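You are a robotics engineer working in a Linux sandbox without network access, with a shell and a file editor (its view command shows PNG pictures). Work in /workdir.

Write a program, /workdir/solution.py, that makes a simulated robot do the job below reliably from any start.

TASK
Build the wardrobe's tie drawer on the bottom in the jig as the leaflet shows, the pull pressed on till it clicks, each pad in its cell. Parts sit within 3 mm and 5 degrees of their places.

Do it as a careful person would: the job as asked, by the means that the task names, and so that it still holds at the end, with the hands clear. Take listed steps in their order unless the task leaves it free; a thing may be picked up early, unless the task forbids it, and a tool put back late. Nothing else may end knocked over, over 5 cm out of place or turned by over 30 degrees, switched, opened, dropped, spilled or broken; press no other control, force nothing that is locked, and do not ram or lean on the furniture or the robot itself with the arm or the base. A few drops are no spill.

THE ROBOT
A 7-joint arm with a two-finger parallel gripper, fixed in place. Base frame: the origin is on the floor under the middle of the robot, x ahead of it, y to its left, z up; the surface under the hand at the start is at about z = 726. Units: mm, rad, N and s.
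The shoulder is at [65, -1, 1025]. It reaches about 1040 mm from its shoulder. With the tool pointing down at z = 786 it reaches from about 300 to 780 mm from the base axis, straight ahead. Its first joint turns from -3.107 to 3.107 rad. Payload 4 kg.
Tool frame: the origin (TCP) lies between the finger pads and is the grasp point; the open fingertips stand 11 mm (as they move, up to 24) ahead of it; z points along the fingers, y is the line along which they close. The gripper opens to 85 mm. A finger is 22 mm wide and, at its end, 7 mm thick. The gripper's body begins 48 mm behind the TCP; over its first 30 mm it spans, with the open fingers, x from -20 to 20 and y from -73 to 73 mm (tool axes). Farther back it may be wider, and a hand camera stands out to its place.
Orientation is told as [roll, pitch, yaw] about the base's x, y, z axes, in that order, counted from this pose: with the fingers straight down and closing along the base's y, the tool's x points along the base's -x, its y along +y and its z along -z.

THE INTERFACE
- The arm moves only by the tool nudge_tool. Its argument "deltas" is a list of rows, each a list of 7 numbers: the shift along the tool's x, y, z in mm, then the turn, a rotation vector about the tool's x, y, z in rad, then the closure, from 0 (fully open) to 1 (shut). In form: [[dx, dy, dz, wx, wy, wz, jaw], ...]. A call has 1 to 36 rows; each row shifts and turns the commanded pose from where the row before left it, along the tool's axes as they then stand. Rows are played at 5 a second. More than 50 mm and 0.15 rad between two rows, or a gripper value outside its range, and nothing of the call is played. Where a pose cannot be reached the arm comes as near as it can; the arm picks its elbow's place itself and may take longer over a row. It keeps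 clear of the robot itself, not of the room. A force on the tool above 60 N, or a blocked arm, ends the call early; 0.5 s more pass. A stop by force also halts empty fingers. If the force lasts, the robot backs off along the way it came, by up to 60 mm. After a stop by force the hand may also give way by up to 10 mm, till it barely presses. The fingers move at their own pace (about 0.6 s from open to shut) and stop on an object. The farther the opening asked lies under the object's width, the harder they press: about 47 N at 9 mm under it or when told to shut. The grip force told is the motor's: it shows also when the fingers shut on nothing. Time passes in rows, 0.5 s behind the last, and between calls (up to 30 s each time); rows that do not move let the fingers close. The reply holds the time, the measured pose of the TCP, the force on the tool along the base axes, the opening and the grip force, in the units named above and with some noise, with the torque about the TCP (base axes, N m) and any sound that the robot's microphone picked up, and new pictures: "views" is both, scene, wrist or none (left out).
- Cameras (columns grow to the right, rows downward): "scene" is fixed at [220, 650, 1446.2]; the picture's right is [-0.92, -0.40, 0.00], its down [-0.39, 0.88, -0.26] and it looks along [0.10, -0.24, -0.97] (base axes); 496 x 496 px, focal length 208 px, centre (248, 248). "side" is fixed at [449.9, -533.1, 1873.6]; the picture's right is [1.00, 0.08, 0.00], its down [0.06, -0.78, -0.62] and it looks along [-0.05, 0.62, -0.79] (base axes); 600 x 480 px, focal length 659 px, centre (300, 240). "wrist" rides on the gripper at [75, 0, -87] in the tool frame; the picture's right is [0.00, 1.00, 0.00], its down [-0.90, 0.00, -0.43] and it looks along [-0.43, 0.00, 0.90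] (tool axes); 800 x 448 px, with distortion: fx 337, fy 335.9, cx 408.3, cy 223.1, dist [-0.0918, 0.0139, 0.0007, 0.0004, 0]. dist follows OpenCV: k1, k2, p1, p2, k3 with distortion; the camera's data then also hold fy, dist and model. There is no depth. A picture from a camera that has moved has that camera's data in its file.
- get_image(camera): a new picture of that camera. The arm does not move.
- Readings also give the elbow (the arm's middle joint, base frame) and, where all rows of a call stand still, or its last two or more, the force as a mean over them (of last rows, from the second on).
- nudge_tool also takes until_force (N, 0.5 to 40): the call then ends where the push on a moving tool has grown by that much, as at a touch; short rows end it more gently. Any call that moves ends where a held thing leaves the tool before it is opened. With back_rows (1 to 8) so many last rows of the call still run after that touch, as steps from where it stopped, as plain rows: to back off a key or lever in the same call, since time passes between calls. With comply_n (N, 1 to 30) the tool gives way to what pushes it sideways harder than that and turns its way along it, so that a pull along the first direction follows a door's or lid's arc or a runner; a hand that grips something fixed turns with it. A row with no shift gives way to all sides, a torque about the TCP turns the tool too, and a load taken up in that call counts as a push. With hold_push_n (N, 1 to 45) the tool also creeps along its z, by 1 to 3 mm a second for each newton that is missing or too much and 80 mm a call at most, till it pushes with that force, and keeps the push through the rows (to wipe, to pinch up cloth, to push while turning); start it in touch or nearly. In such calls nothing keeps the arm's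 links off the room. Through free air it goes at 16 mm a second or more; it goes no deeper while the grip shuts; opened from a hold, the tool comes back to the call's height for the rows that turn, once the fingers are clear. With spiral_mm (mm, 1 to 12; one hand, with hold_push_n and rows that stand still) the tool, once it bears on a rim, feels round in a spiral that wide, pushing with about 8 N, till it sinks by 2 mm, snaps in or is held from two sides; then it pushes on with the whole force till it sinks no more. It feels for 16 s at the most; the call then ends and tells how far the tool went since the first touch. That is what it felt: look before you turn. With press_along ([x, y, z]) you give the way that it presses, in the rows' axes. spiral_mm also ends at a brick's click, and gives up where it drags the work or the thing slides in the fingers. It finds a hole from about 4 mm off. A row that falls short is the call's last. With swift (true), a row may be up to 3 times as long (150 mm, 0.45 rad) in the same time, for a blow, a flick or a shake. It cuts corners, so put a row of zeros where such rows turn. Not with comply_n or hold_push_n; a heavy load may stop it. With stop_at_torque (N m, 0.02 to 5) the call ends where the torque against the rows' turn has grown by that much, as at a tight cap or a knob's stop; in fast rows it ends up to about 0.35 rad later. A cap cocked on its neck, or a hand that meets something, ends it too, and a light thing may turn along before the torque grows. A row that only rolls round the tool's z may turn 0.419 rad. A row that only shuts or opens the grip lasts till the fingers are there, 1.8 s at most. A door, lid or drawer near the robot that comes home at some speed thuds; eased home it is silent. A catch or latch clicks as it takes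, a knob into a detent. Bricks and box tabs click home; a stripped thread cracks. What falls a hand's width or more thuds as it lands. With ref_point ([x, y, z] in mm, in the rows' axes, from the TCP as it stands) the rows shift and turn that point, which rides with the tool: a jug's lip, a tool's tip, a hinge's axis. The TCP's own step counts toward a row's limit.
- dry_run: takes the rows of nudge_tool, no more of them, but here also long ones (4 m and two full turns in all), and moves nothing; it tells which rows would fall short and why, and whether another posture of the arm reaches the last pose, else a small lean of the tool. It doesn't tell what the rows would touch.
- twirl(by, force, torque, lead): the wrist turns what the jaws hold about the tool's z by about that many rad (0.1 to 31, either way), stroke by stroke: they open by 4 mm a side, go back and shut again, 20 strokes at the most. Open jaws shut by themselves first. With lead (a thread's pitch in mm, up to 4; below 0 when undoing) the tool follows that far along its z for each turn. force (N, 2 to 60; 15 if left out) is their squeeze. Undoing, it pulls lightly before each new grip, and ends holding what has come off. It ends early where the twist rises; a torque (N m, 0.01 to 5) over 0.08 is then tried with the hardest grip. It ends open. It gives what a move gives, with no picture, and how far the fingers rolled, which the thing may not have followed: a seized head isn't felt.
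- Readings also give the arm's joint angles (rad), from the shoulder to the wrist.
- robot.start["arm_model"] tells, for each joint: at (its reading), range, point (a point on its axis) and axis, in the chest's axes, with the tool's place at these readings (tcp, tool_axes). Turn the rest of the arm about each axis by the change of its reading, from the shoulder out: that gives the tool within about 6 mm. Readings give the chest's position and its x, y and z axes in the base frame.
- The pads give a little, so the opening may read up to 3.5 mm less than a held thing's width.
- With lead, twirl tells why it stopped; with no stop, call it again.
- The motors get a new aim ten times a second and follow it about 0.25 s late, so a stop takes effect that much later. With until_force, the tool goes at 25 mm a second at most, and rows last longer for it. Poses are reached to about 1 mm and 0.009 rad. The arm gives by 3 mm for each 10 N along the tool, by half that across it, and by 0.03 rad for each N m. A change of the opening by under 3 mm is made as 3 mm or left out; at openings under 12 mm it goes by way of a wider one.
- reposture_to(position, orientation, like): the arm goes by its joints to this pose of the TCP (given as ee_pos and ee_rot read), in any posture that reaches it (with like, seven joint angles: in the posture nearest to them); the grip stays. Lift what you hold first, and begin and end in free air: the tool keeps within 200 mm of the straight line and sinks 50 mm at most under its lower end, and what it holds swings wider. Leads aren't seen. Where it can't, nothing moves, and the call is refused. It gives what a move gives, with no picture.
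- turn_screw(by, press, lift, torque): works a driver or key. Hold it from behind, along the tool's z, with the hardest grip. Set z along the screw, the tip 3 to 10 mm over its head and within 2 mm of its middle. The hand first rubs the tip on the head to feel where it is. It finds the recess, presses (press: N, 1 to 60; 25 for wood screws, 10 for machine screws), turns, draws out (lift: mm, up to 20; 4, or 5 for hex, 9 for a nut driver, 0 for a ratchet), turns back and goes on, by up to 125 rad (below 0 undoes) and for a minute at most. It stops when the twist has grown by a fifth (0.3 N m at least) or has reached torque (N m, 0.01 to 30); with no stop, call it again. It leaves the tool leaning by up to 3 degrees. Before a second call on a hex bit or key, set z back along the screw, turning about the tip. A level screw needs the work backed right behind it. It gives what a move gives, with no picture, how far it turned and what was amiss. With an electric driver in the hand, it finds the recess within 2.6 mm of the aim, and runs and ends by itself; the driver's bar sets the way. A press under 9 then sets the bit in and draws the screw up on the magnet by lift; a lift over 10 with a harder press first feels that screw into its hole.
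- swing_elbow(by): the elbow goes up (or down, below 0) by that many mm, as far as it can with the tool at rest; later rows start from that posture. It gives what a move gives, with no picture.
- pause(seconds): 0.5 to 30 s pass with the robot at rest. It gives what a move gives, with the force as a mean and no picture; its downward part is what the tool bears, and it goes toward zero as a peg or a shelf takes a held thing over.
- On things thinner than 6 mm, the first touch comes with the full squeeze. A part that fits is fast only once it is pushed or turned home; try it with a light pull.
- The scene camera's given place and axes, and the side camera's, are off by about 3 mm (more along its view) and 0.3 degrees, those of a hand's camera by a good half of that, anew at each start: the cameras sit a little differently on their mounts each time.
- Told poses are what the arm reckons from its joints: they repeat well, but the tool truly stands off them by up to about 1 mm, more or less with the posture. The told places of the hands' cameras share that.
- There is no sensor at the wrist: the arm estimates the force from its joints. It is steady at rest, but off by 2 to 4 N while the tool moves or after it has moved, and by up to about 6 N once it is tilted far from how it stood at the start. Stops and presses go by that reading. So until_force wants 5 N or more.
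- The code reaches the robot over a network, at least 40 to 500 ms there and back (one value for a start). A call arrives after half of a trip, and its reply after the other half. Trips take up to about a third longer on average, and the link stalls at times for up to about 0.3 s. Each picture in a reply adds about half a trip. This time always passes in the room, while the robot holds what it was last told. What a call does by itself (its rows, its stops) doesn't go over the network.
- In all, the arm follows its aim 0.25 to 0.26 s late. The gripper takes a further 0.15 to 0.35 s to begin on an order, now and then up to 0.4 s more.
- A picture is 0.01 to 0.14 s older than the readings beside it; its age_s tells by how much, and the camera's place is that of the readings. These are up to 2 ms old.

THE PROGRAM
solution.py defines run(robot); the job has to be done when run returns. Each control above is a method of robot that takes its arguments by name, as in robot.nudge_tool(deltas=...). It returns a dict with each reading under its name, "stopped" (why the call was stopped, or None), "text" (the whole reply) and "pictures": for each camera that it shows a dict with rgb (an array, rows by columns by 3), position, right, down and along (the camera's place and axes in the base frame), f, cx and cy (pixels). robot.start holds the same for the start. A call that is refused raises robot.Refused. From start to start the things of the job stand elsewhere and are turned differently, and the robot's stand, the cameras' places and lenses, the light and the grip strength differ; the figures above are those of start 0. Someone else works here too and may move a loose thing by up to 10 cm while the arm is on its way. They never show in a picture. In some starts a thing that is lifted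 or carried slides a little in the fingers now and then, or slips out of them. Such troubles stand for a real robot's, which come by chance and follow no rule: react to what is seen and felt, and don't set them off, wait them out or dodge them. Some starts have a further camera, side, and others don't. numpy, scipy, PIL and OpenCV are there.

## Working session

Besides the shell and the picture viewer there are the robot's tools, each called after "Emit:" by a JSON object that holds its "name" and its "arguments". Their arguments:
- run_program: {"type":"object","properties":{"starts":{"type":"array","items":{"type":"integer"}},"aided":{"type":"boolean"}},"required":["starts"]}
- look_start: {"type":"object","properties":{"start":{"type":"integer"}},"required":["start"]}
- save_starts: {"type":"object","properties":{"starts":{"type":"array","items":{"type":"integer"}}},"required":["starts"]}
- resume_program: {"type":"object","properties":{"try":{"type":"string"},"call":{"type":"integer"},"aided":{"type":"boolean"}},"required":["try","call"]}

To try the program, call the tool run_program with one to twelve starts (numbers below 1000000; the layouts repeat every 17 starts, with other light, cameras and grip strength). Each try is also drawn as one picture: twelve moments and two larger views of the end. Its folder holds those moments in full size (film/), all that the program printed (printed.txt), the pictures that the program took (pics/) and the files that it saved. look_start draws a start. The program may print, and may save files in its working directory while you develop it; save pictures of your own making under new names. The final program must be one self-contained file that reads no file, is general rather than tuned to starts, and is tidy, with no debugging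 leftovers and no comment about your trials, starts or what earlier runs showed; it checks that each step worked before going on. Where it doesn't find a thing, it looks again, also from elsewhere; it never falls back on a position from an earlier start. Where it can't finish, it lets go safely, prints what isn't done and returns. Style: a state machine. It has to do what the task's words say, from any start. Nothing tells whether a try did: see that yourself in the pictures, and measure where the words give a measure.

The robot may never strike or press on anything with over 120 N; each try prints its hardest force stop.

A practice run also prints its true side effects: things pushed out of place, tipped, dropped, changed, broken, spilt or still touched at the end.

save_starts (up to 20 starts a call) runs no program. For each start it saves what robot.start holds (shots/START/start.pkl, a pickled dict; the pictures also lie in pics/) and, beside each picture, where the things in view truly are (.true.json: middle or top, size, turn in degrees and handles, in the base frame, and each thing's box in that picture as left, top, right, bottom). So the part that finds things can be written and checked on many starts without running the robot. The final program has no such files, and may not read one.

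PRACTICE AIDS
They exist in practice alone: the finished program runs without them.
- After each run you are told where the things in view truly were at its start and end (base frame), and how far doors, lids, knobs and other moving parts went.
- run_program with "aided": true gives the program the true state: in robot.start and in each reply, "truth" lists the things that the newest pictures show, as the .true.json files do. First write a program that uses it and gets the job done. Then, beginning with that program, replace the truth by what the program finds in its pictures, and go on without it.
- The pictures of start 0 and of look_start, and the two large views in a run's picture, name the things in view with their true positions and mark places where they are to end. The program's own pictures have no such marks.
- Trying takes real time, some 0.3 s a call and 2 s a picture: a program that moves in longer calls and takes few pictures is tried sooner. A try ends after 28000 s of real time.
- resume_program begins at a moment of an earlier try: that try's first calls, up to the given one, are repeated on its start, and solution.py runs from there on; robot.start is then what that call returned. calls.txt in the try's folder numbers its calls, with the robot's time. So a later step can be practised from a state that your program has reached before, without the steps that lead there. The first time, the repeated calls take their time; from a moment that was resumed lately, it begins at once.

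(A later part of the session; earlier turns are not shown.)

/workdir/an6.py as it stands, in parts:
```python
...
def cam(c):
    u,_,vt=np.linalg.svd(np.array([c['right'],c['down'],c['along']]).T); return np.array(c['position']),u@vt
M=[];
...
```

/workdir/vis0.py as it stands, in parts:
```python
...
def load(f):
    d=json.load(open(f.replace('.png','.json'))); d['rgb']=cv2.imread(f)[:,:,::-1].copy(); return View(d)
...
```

View /workdir/tmp/m.png

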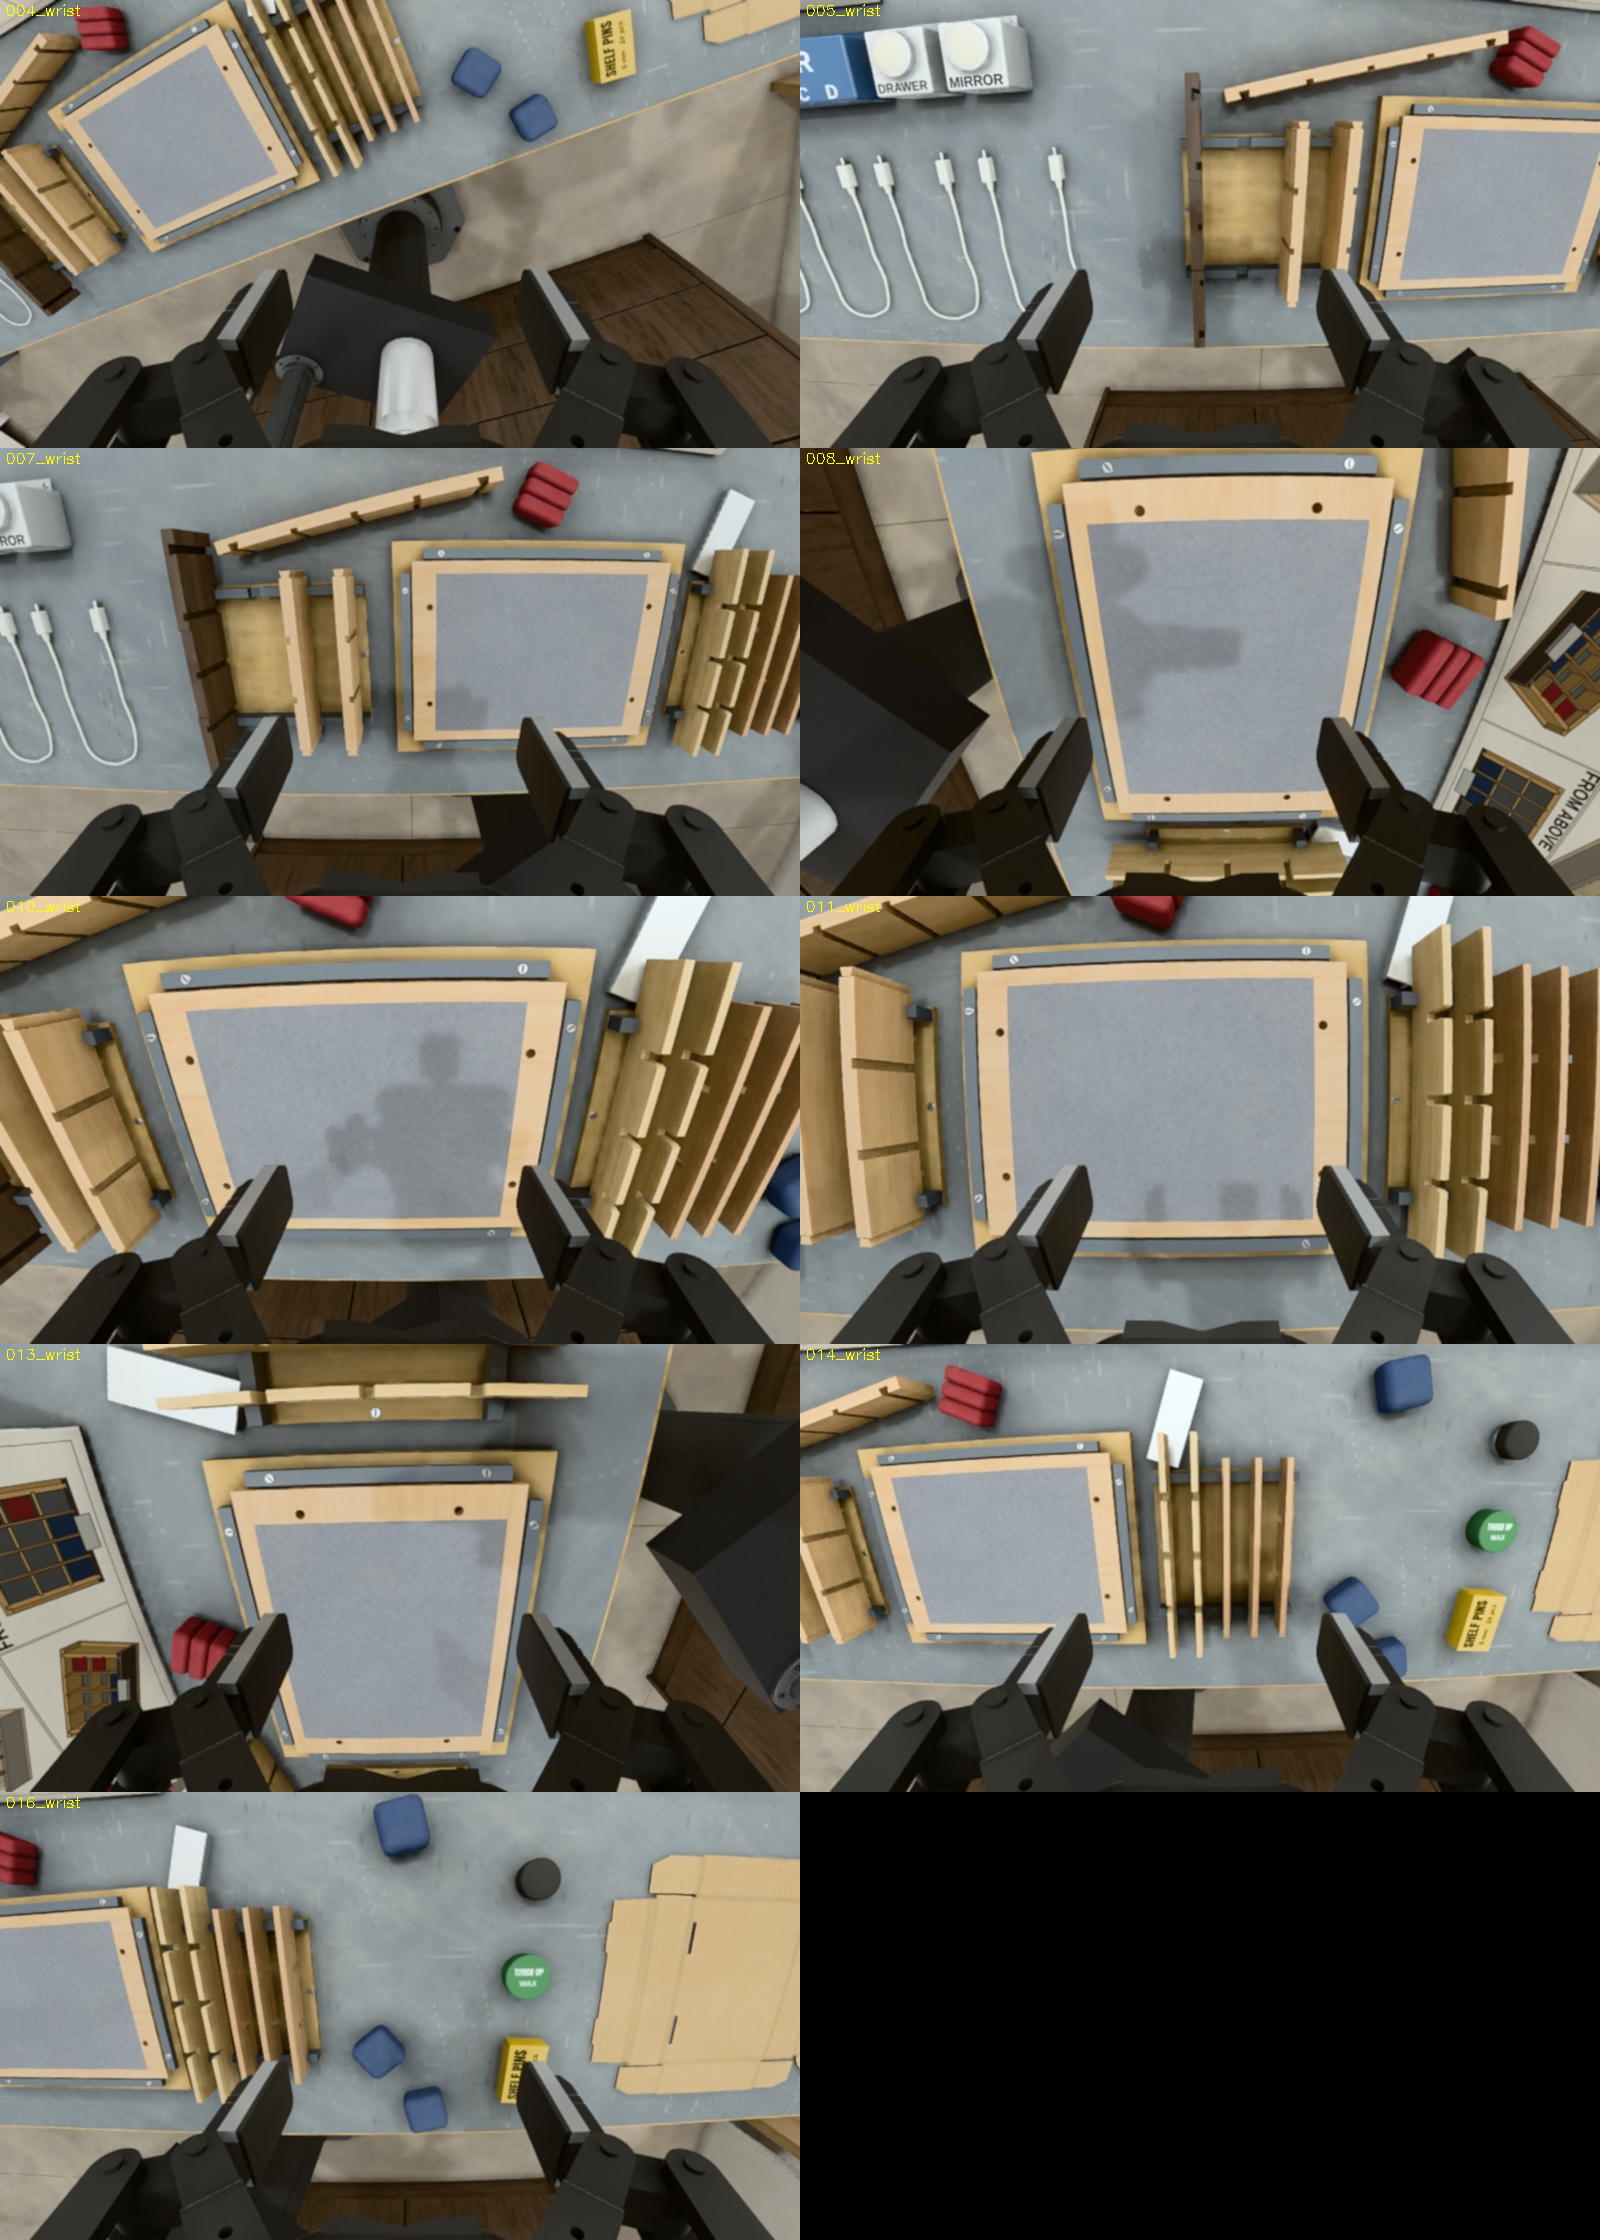

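```bash
cd /workdir && cat > m2.py <<'E'
import pickle,sys,cv2,numpy as np
tags=sys.argv[2].split(','); sc=float(sys.argv[3]); L=[]
for s in map(int,sys.argv[4:]):
    J,c,log=pickle.load(open(f'runs/009_start{s}/log.pkl','rb'))
    row=[]
    for t,r,p in log:
        if t in tags:
            im=cv2.resize(p['rgb'][:,:,::-1],None,fx=sc,fy=sc,interpolation=cv2.INTER_AREA).copy(); cv2.putText(im,f'{s} {t}',(5,15),0,.5,(0,255,255),1); row.append(im)
    L.append(np.hstack(row))
cv2.imwrite(sys.argv[1],np.vstack(L))
E
python m2.py tmp/m.png first,s1,s2 0.62 2 3 5 7 9 12 14 15 16
```

```text
(no output)
```

View /workdir/tmp/m.png

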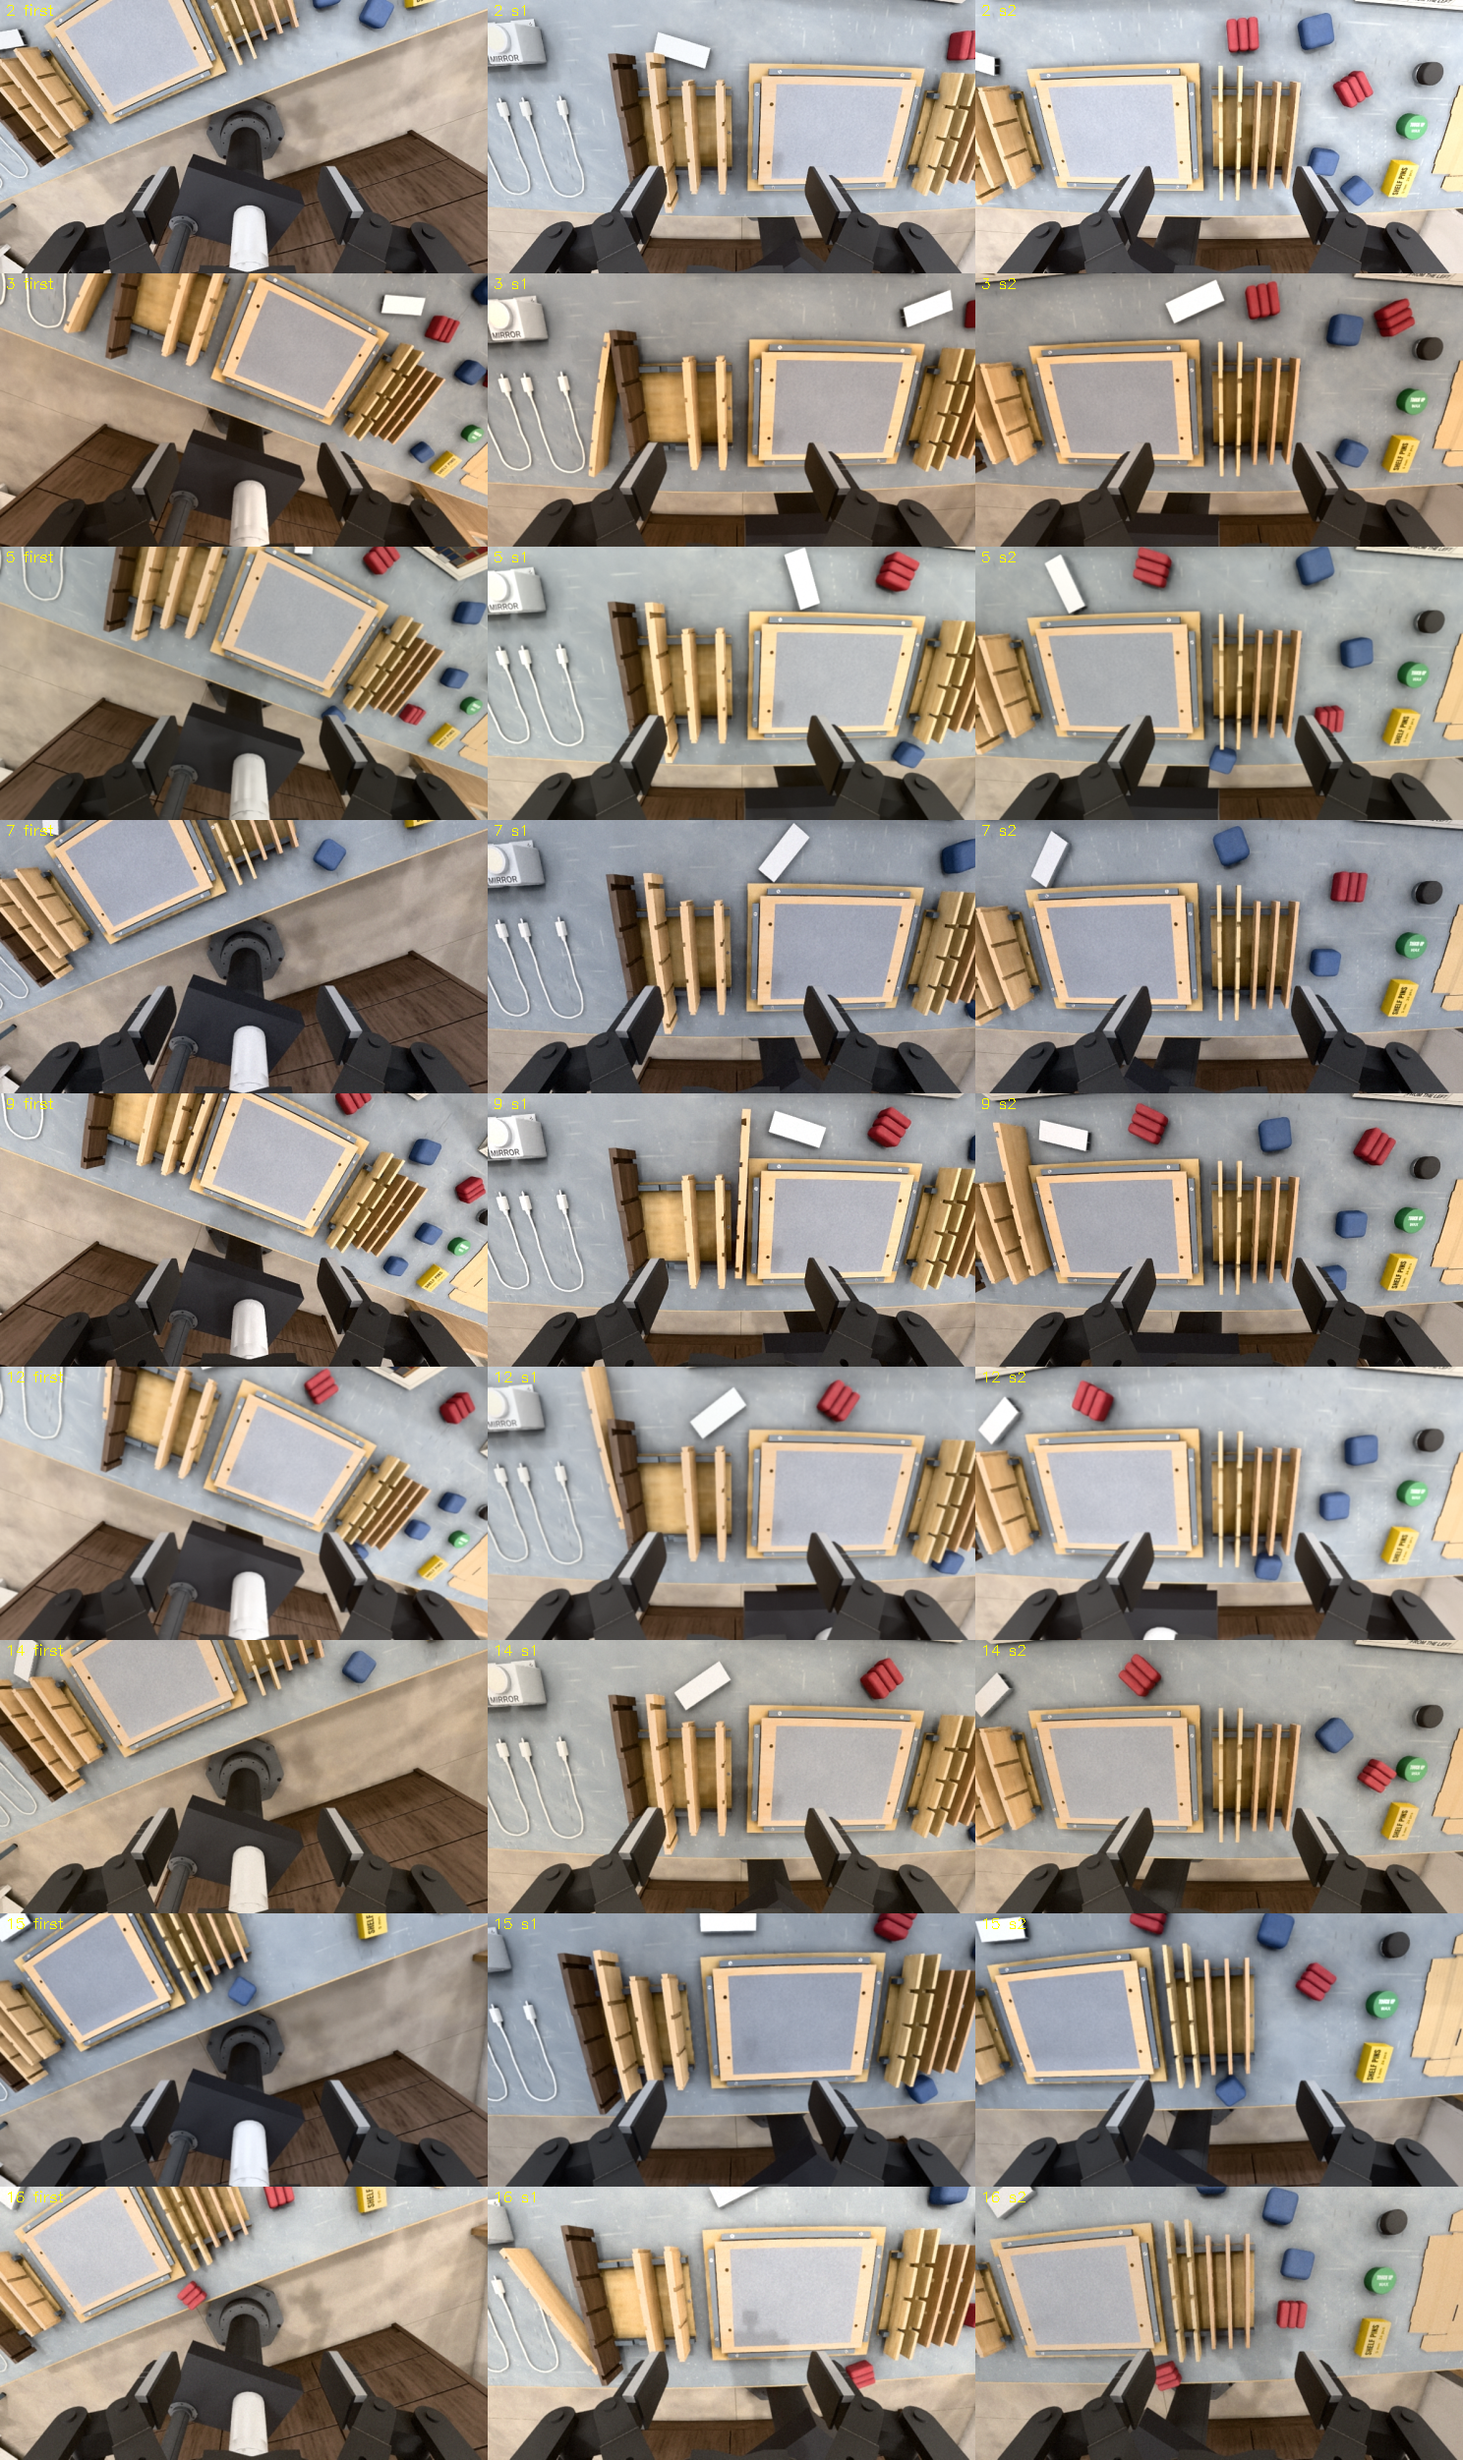

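```bash
mkdir -p /workdir/src && cd /workdir && cat > src/a_base.py <<'E'
"""Builds the wardrobe's tie drawer in its jig, guided by the wrist camera.

Lengths are in mm. Once the jig is found, all places are told in its frame: the origin is the
middle of the drawer bottom's top face, x runs to the right and y towards the drawer's back.
"""
from dataclasses import dataclass

import cv2
import numpy as np
from scipy.ndimage import gaussian_filter1d, map_coordinates
from scipy.optimize import least_squares
from scipy.spatial.transform import Rotation

# ---------------------------------------------------------------- geometry

DEG = np.pi / 180
UP = np.array([0.0, 0.0, 1.0])
FINGERS_DOWN = np.diag([-1.0, 1.0, -1.0])
CAMERA_IN_TOOL = np.array([75.0, 0.0, -87.0])


def wrap(angle, period=2 * np.pi):
    return (angle + period / 2) % period - period / 2


def rotation(vector):
    return Rotation.from_rotvec(np.array(vector, float)).as_matrix()


def spin(angle):
    return rotation(UP * angle)


def heading(angle):
    return np.array([np.cos(angle), np.sin(angle), 0.0])


class Frame:
    """A rigid placement: maps points from its own axes to those that it is told in."""

    def __init__(self, p=(0.0, 0.0, 0.0), R=np.eye(3)):
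        self.p, self.R = np.array(p, float), np.array(R, float)

    @classmethod
    def level(cls, x, y, z, yaw):
        return cls((x, y, z), spin(yaw))

    def __call__(self, points):
        return np.asarray(points, float) @ self.R.T + self.p

    def __matmul__(self, other):
        return Frame(self(other.p), self.R @ other.R)

    @property
    def inverse(self):
        return Frame(-self.R.T @ self.p, self.R.T)

    @property
    def yaw(self):
        return np.arctan2(self.R[1, 0], self.R[0, 0])

    def moved(self, step):
        """Shifted by step[:3] and turned by step[3:6], both in its own axes."""
        return self @ Frame(step[:3], rotation(step[3:6]))


def tool_frame(p, yaw, lean=(0.0, 0.0)):
    """The hand with its fingers down and its camera on the side opposite to heading(yaw)."""
    return Frame(p, rotation([lean[0], lean[1], 0.0]) @ spin(yaw) @ FINGERS_DOWN)


def yaw_and_lean(R):
    axis = np.cross(-UP, R[:, 2])
    lean = axis * np.arctan2(np.linalg.norm(axis), -R[2, 2]) / max(np.linalg.norm(axis), 1e-12)
    upright = rotation(-lean) @ R @ FINGERS_DOWN
    return np.arctan2(upright[1, 0], upright[0, 0]), lean[:2]


E
cat > src/b_vision.py <<'E'
# ---------------------------------------------------------------- pictures

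BRIGHT = np.array([0.4, 0.5, 0.1])
WARM = np.array([0.8, 0.4, -0.5])


class View:
    """A wrist picture, with the place of its camera in the frame that the arm works in."""

    def __init__(self, picture, opening):
        self.rgb = np.asarray(picture["rgb"], np.float32)
        u, _, vt = np.linalg.svd(np.array([picture[k] for k in ("right", "down", "along")]).T)
        self.told = Frame(picture["position"], u @ vt)
        self.camera = self.told
        self.focal = np.array([picture["f"], picture.get("fy", picture["f"])])
        self.centre = np.array([picture["cx"], picture["cy"]]) - 0.5
        self.dist = np.array(picture.get("dist", np.zeros(5)), float)
        self.opening = opening

    def settle(self, work, mount):
        self.camera = work.inverse @ self.told.moved(mount)
        return self

    def project(self, points, camera=None):
        camera = camera or self.camera
        c = (np.asarray(points, float) - camera.p) @ camera.R
        x, y = np.clip(np.moveaxis(c[..., :2] / np.maximum(c[..., 2:], 1e-3), -1, 0), -2, 2)
        k1, k2, p1, p2, k3 = self.dist
        r2 = x * x + y * y
        gain = 1 + r2 * (k1 + r2 * (k2 + r2 * k3))
        bent = np.stack([x * gain + 2 * p1 * x * y + p2 * (r2 + 2 * x * x),
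                         y * gain + p1 * (r2 + 2 * y * y) + 2 * p2 * x * y], -1)
        return bent * self.focal + self.centre

    def shows(self, pixels):
        """Which pixels lie in the picture and clear of the fingers."""
        height, width = self.rgb.shape[:2]
        inside = np.all((pixels > 4) & (pixels < [width - 5, height - 5]), -1)
        x, y = np.moveaxis((pixels - self.centre) / self.focal, -1, 0)
        half = self.opening / 2
        tip = 0.025 + 0.1 * (self.opening / 85) ** 2
        finger = ((y > tip) & (np.abs(x) > half / 135 - 0.005)
                  & (np.abs(x) < half / 125 + 0.12 + 2 * (y - tip)))
        return inside & ~finger & (y < 0.57)

    def colours(self, pixels):
        return np.stack([map_coordinates(self.rgb[..., k], [pixels[..., 1], pixels[..., 0]],
                                         order=1, mode="nearest") for k in range(3)], -1)

    def plan(self, frame, half, step):
        """The picture laid on frame's xy plane (rows along y), and where that is seen."""
        xs, ys = (np.arange(-round(h / step), round(h / step) + 1) * step for h in half)
        grid = np.stack(np.meshgrid(xs, ys, [0.0]), -1)[:, :, 0]
        pixels = self.project(frame(grid)).astype(np.float32)
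        image = cv2.remap(self.rgb, pixels[..., 0], pixels[..., 1], cv2.INTER_LINEAR,
                          borderMode=cv2.BORDER_REPLICATE)
        return image, self.shows(pixels)


def warmth(image):
    return (image[..., 0] - image[..., 2]) / (image.sum(-1) + 30)


def outline(*edges, pitch=4.0):
    """Points along edges (start, end), each with the normal to its right, seen from above."""
    points, normals = [], []
    for start, end in edges:
        start, end = np.array(start, float), np.array(end, float)
        length = np.linalg.norm(end - start)
        count = max(2, round(length / pitch))
        points.append(start + (end - start) * (np.arange(count)[:, None] + 0.5) / count)
        normals.append(np.tile(np.cross(end - start, UP) / length, (count, 1)))
    return np.vstack(points), np.vstack(normals)


def box_edges(half_x, half_y, z=0.0, corner=2.0):
    """The four edges of a rectangle, normals outward, without its corners."""
    x, y = half_x - corner, half_y - corner
    return [((-x, -half_y, z), (x, -half_y, z)), ((half_x, -y, z), (half_x, y, z)),
            ((x, half_y, z), (-x, half_y, z)), ((-half_x, y, z), (-half_x, -y, z))]


def trace(view, to_pixels, shape, reach, tint, contrast):
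    """Looks across each outline point for the place where `tint` falls off outwards."""
    points, normals = shape
    pixels = to_pixels(points)
    along = to_pixels(points + 0.1 * np.cross(normals, UP)) - pixels
    across = along[:, ::-1] * [1, -1] / (np.linalg.norm(along, axis=1, keepdims=True) + 1e-12)
    across *= np.sign(np.sum((to_pixels(points + 0.1 * normals) - pixels) * across, 1))[:, None]
    steps = np.arange(-reach - 2, reach + 2.01, 0.25)
    profile = view.colours(pixels[:, None] + steps[:, None] * across[:, None]) @ tint
    fall = -4 * gaussian_filter1d(profile, 2.5, axis=1, order=1, mode="nearest")
    best = np.clip(np.argmax(fall * (1 - 0.4 * (steps / (reach + 2)) ** 2), 1), 2, len(steps) - 3)
    rows = np.arange(len(best))
    before, peak, after = (fall[rows, best + k] for k in (-2, 0, 2))
    offset = steps[best] + 0.25 * np.clip((before - after) / (before - 2 * peak + after - 1e-9), -3, 3)
    seen = view.shows(pixels)
    good = seen & (peak > contrast) & (np.abs(offset) < reach)
    return points[good], pixels[good] + offset[good, None] * across[good], across[good], seen.sum()


def fit_outline(views, shape, to_pixels, spread, reaches, tint=BRIGHT, contrast=3.0):
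    """Finds the parameters, each about 0 +- spread, that lay an outline on its pictures.

    Returns them, and the share of the visible outline that then lies on an edge.
    """
    spread = np.append(spread, 0.3)
    x = np.zeros(len(spread))

    def misses(x):
        return np.concatenate([np.sum((to_pixels(view, x, points) - pixels) * across, 1) + x[-1]
                               for view, (points, pixels, across, _) in zip(views, found)])

    for reach in reaches:
        found = [trace(view, lambda points: to_pixels(view, x, points), shape, reach, tint, contrast)
                 for view in views]
        soft = max(0.3, reach / 8)
        for _ in range(5):
            miss = misses(x)
            slope = np.stack([(misses(x + step) - miss) * 1e3 for step in np.diag(spread) / 1e3], 1)
            weight = 1 / (1 + (miss / soft) ** 2) / soft ** 2 / 4
            x -= spread * np.linalg.solve(slope.T * weight @ slope + np.eye(len(x)),
                                          slope.T * weight @ miss + x / spread)
    return x[:-1], np.sum(np.abs(misses(x)) < 0.8) / max(sum(f[3] for f in found), 12)


def fit_frame(views, shape, frame, spread, reaches, tint=BRIGHT, contrast=3.0):
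    """Refines the placement of a thing; spread is in mm and degrees along its own axes."""
    step, share = fit_outline(views, shape, lambda view, x, points: view.project(frame.moved(x)(points)),
                              np.maximum(spread, 1e-4) * np.repeat([1, DEG], 3), reaches, tint, contrast)
    return frame.moved(step), share


def correlate(image, seen, template):
    """Normalised correlation over the seen pixels, weighted by the share of the template seen."""
    used = np.isfinite(template).astype(np.float32)
    pattern = np.nan_to_num(template).astype(np.float32)
    seen = seen.astype(np.float32)
    image = image.astype(np.float32) * seen

    def total(a, b):
        return cv2.filter2D(a, -1, b, borderType=cv2.BORDER_CONSTANT)

    count = np.maximum(total(seen, used), 1)
    mean_image, mean_pattern = total(image, used) / count, total(seen, pattern) / count
    common = total(image, pattern) / count - mean_image * mean_pattern
    own = np.maximum(total(image * image, used) / count - mean_image ** 2, 1e-4)
    other = np.maximum(total(seen, pattern ** 2) / count - mean_pattern ** 2, 1e-3)
    return common / np.sqrt(own * other) * np.sqrt(count / used.sum())


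def turned_grid(half, step, yaw):
    """The coordinates, in a thing's axes, of a square patch of a plan around that thing."""
    ticks = np.arange(-round(half / step), round(half / step) + 1) * step
    x, y = np.meshgrid(ticks, ticks)
    return x * np.cos(yaw) + y * np.sin(yaw), y * np.cos(yaw) - x * np.sin(yaw)


E
cat > src/c_parts.py <<'E'
# ---------------------------------------------------------------- the kit

BOTTOM_HEIGHT = 741.0
BENCH = -21.0
FELT = (113.5, 89.5)
BOTTOM = (138.0, 102.0)
FELT_OUTLINE = outline(*box_edges(*FELT, corner=4), pitch=6)


def find_jig(view):
    """The drawer bottom is a felt rectangle in a wooden border; its front faces the robot."""
    step, half = 4.0, 600
    centre = Frame([*view.camera.p[:2], BOTTOM_HEIGHT])
    image, seen = view.plan(centre, (half, half), step)
    best, jig = 0.0, None
    for yaw in np.arange(0, 180, 2) * DEG:
        x, y = np.abs(turned_grid(180, step, yaw))
        template = np.where((x < BOTTOM[0]) & (y < BOTTOM[1]), 1.0, np.nan)
        template[(x < FELT[0]) & (y < FELT[1])] = 0
        score = correlate(warmth(image), seen, template)
        row, column = np.unravel_index(np.argmax(score), score.shape)
        if score[row, column] > best:
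            best = score[row, column]
            jig = centre @ Frame.level(column * step - half, row * step - half, 0, yaw)
    if best < 0.7:
        return None
    if jig.inverse([0, 0, 0])[1] > 0:
        jig = jig.moved([0, 0, 0, 0, 0, np.pi])
    jig, share = fit_frame([view], FELT_OUTLINE, jig, [5, 5, 5, 0, 0, 3], (8, 4, 2), -WARM, 5)
    return jig if share > 0.6 else None


def calibrate(views, jig):
    """Finds the jig's place and the camera's seat on the hand together, from the felt's edges."""
    def to_pixels(view, x, points):
        return view.project(jig.moved(x[6:12])(points), view.told.moved(x[:6]))

    spread = [2, 2, 3, 0.003, 0.003, 0.003, 4, 4, 4, 0.0005, 0.0005, 0.02]
    x, share = fit_outline(views, FELT_OUTLINE, to_pixels, spread, (12, 6, 3, 2), -WARM, 5)
    found = jig.moved(x[6:])
    return Frame.level(*found.p, found.yaw), x[:6], share


E
cat > t1.py <<'E'
import pickle,time,sys
for f in 'a_base b_vision c_parts'.split(): exec(open(f'src/{f}.py').read())
np.set_printoptions(suppress=True,linewidth=150)
for s in (0,2,3,5,7,9,12,14,15,16):
    J,c,log=pickle.load(open(f'runs/009_start{s}/log.pkl','rb'))
    V={t:View(p,r['opening']) for t,r,p in log}
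    t0=time.time()
    out=[]
    for t in ('first','s1','s3'):
        j=find_jig(V[t]); out.append(None if j is None else j.p.round(0))
    j=find_jig(V['s1']); t1=time.time()
    jig,mount,share=calibrate([V[k] for k in ('c0','c1','c2','c3')],j)
    print(s,out,c[:2].round(1),jig.p.round(2),round(jig.yaw/DEG,2),mount[:3].round(2),(mount[3:]*1e3).round(1),round(share,2),round(t1-t0,1),round(time.time()-t1,1))
    for k in ('c0','c1','c2','c3','s1','s2'):
        f,sh=fit_frame([V[k].settle(jig,mount)],FELT_OUTLINE,Frame(),[1,1,1,0,0,.3],(3,2),-WARM,5)
        print('    ',k,f.p.round(2),round(f.yaw/DEG,2),round(sh,2),end='')
    print()
E
python t1.py
```

```text
0 [array([288., 441., 739.]), array([288., 440., 737.]), array([289., 440., 739.])] [290.1 438.9] [290.45 439.37 740.15] -45.04 [ 0.73  0.56 -2.79] [1.5 2.8 1.7] 1.0 9.3 0.1
     c0 [-0.05  0.05  0.05] -0.0 1.0     c1 [-0.01 -0.02  0.07] -0.01 1.0     c2 [-0.1  -0.02  0.36] 0.02 1.0     c3 [0.24 0.04 0.16] -0.02 1.0     s1 [ 0.12 -0.38  0.24] 0.02 1.0     s2 [-0.37  0.19  0.06] -0.04 1.0
2 [array([397., 402., 739.]), array([396., 402., 741.]), array([395., 403., 738.])] [396.1 402.9] [396.28 401.66 740.7 ] -45.11 [ 0.74 -0.43 -0.71] [-2.1 -1.1 -0.5] 1.0 9.2 0.1
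     c0 [ 0.09 -0.03 -0.06] 0.02 1.0     c1 [-0.09 -0.1  -0.28] -0.07 1.0     c2 [ 0.17 -0.01 -0.14] 0.06 1.0     c3 [-0.2  -0.04 -0.36] 0.01 1.0     s1 [ 0.02 -0.19  0.09] -0.05 1.0     s2 [ 0.06 -0.51 -0.47] -0.04 1.0
3 [array([464.,  55., 740.]), array([463.,  55., 741.]), array([461.,  57., 739.])] [465.  55.] [464.98  56.36 740.59] -89.77 [ 0.44 -1.81 -1.18] [ 1.2 -2.2 -0.5] 1.0 9.4 0.1
     c0 [-0.02  0.04 -0.25] -0.03 1.0     c1 [-0.01  0.01  0.14] 0.08 1.0     c2 [-0.01  0.01 -0.05] -0.03 1.0     c3 [0.06 0.02 0.2 ] 0.01 1.0     s1 [ 0.66  0.88 -0.06] -0.01 1.0     s2 [-0.45 -0.48 -0.08] -0.01 1.0
5 [array([464.,  54., 741.]), array([463.,  54., 741.]), array([463.,  55., 742.])] [465.  55.] [464.58  54.92 741.16] -89.87 [-0.78 -1.56  0.23] [-0.1  0.5 -1.1] 1.0 9.2 0.1
     c0 [ 0.07 -0.04 -0.16] 0.0 1.0     c1 [ 0.04 -0.09 -0.3 ] 0.0 1.0     c2 [-0.06 -0.04 -0.05] -0.04 1.0     c3 [-0.14 -0.03 -0.11] 0.02 1.0     s1 [-0.08  0.29 -0.53] -0.05 1.0     s2 [-0.07 -0.61  0.06] 0.01 1.0
7 [array([395., 406., 740.]), array([396., 406., 741.]), array([394., 405., 739.])] [396.1 402.9] [396.   404.18 740.94] -44.82 [ 1.68 -0.    0.06] [-1.2 -1.  -0.3] 1.0 8.9 0.1
     c0 [-0.02  0.02 -0.  ] -0.01 1.0     c1 [ 0.03 -0.03 -0.09] 0.02 1.0     c2 [-0.11  0.01  0.01] -0.02 1.0     c3 [0.07 0.01 0.2 ] 0.01 1.0     s1 [ 0.15  0.76 -0.12] -0.02 1.0     s2 [-0.12 -0.36  0.03] 0.01 1.0
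9 [array([463., 105., 737.]), array([464., 105., 737.]), array([461., 104., 739.])] [465. 105.] [463.99 104.37 739.74] -89.8 [-0.04  0.11 -1.84] [0.3 0.2 2.6] 1.0 8.9 0.1
     c0 [ 0.07  0.08 -0.1 ] 0.01 1.0     c1 [-0.17 -0.2  -0.28] -0.01 1.0     c2 [-0.06 -0.02 -0.03] -0.0 1.0     c3 [-0.   -0.02 -0.17] -0.01 1.0     s1 [-0.19  0.54 -0.39] 0.02 1.0     s2 [-0.18 -1.    0.32] -0.02 1.0
12 [array([418.,  55., 741.]), array([417.,  54., 742.]), array([416.,  55., 740.])] [415.  55.] [415.78  54.63 741.56] -90.05 [ 0.05 -0.02  0.77] [-5.  -1.5  0.5] 1.0 9.7 0.2
     c0 [ 0.03  0.11 -0.22] -0.0 1.0     c1 [ 0.08 -0.06  0.19] 0.0 1.0     c2 [-0.2  -0.04 -0.29] 0.02 1.0     c3 [ 0.04  0.03 -0.17] 0.04 1.0     s1 [-0.24 -0.76 -0.04] 0.03 1.0     s2 [ 0.11 -0.2  -0.42] -0.07 1.0
14 [array([428., 368., 739.]), array([429., 367., 740.]), array([428., 368., 740.])] [431.1 367.9] [430.22 368.36 740.94] -45.02 [ 0.74 -0.91 -0.91] [ 0.5 -0.7 -0.8] 0.98 10.1 0.1
     c0 [ 0.11 -0.05 -0.21] -0.01 1.0     c1 [0.06 0.05 0.01] 0.02 1.0     c2 [-0.07 -0.01 -0.14] 0.0 1.0     c3 [-0.07 -0.04  0.26] -0.01 1.0     s1 [ 0.17 -0.31 -0.05] -0.01 1.0     s2 [-0.38 -0.06  0.01] -0.09 1.0
15 [array([327., 473., 740.]), array([326., 474., 743.]), array([326., 474., 740.])] [325.1 473.9] [324.93 474.65 740.96] -44.96 [-0.04 -0.53  1.31] [-1.2 -3.1 -2. ] 0.93 9.6 0.1
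     c0 [-0.05  0.    0.14] -0.02 1.0     c1 [0.16 0.05 0.16] -0.0 1.0     c2 [-0.36 -0.11  0.68] 0.05 1.0     c3 [ 0.25 -0.07  0.16] 0.02 1.0     s1 [ 0.07 -0.45  0.12] 0.01 1.0     s2 [ 0.12 -0.01 -0.07] -0.01 1.0
16 [array([327., 474., 739.]), array([327., 472., 738.]), array([327., 475., 740.])] [325.1 473.9] [326.91 472.65 740.79] -45.38 [-0.62  0.83 -1.14] [-0.7  0.8  2.3] 1.0 9.5 0.1
     c0 [ 0.02 -0.01 -0.18] -0.03 1.0     c1 [-0.19 -0.05 -0.06] 0.02 1.0     c2 [ 0.23  0.02 -0.14] -0.0 1.0     c3 [-0.24 -0.02 -0.29] 0.0 1.0     s1 [ 0.19 -1.16 -0.39] 0.09 1.0     s2 [-0.76  0.48  0.56] 0.02 1.0
```

```bash
cd /workdir && cat > t2.py <<'E'
import pickle
for f in 'a_base b_vision'.split(): exec(open(f'src/{f}.py').read())
np.set_printoptions(suppress=True,linewidth=150)
for s in range(17):
    d=pickle.load(open(f'shots/{s}/start.pkl','rb'))
    T=Frame(d['ee_pos'],Rotation.from_euler('xyz',d['ee_rot']).as_matrix()@FINGERS_DOWN)
    v=View(d['pictures']['wrist'],85); c=T.inverse@v.told
    print(s,c.p.round(1),c.R[:,2].round(3),v.focal,v.centre,v.dist[:2],v.rgb.shape[:2],d['chest position'])
print(d['text'][:600])
E
python t2.py
```

```text
0 [ 74.3   0.4 -87.2] [-0.429  0.002  0.903] [337.  335.9] [407.8 222.6] [-0.0918  0.0139] (448, 800) [-0.0, -0.2, 1024.9]
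1 [ 76.   -0.4 -87.2] [-0.43  -0.     0.903] [337.  335.9] [407.8 222.6] [-0.0918  0.0139] (448, 800) [0.1, 0.0, 1024.9]
2 [ 75.3  -1.1 -86.8] [-0.431 -0.002  0.902] [337.  335.9] [407.8 222.6] [-0.0918  0.0139] (448, 800) [-0.1, -0.0, 1024.6]
3 [ 74.6   0.7 -87. ] [-0.43   0.001  0.903] [337.  335.9] [407.8 222.6] [-0.0918  0.0139] (448, 800) [0.1, -0.0, 1024.8]
4 [ 75.6  -0.7 -87. ] [-0.43  -0.     0.903] [337.  335.9] [407.8 222.6] [-0.0918  0.0139] (448, 800) [-0.1, 0.1, 1024.7]
5 [ 75.4  -0.7 -87.1] [-0.43   0.001  0.903] [337.  335.9] [407.8 222.6] [-0.0918  0.0139] (448, 800) [-0.1, 0.0, 1024.7]
6 [ 75.5   1.2 -86.9] [-0.43  -0.001  0.903] [337.  335.9] [407.8 222.6] [-0.0918  0.0139] (448, 800) [0.0, 0.2, 1024.6]
7 [ 75.3   0.4 -87. ] [-0.431  0.002  0.902] [337.  335.9] [407.8 222.6] [-0.0918  0.0139] (448, 800) [-0.1, 0.1, 1024.8]
8 [ 75.1   0.7 -87. ] [-0.43  -0.001  0.903] [337.  335.9] [407.8 222.6] [-0.0918  0.0139] (448, 800) [0.0, 0.1, 1024.9]
9 [ 75.5  -1.2 -86.8] [-0.428  0.002  0.904] [337.  335.9] [407.8 222.6] [-0.0918  0.0139] (448, 800) [-0.0, 0.1, 1024.7]
10 [ 75.7  -0.5 -87.1] [-0.431 -0.001  0.902] [337.  335.9] [407.8 222.6] [-0.0918  0.0139] (448, 800) [0.0, -0.0, 1024.8]
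11 [ 75.1  -0.3 -87.2] [-0.433  0.001  0.901] [337.  335.9] [407.8 222.6] [-0.0918  0.0139] (448, 800) [-0.1, 0.2, 1024.9]
12 [ 74.3  -0.4 -87. ] [-0.428  0.001  0.904] [337.  335.9] [407.8 222.6] [-0.0918  0.0139] (448, 800) [-0.0, -0.1, 1024.8]
13 [ 76.    0.5 -86.9] [-0.431 -0.002  0.902] [337.  335.9] [407.8 222.6] [-0.0918  0.0139] (448, 800) [0.1, 0.0, 1024.7]
14 [ 75.6   0.8 -86.9] [-0.429  0.001  0.903] [337.  335.9] [407.8 222.6] [-0.0918  0.0139] (448, 800) [-0.1, -0.1, 1024.9]
15 [ 75.7   0.2 -87. ] [-0.431 -0.003  0.902] [337.  335.9] [407.8 222.6] [-0.0918  0.0139] (448, 800) [-0.0, 0.1, 1024.8]
16 [ 73.9   0.4 -87.2] [-0.429 -0.001  0.903] [337.  335.9] [407.8 222.6] [-0.0918  0.0139] (448, 800) [-0.1, -0.0, 1024.8]
clock: 0.0
ee_pos: [392.2, 161.4, 1043.0]
ee_rot: [0.0, 0.002, -0.003]
wrist_force: [0.0, 0.0, 0.0]
torque: [0.0, 0.0, 0.0]
opening: 85.1
grasp_force: 0.1
joint angles: [-0.168, 0.236, -0.766, 1.67, 0.168, 1.306, 2.508]
elbow: [151.9, -23.1, 1435.0]
chest position: [-0.1, -0.0, 1024.8]
chest axes: [[1.0, 0.0, 0.0], [0.0, 1.0, 0.0], [0.0, 0.0, 1.0]]
```

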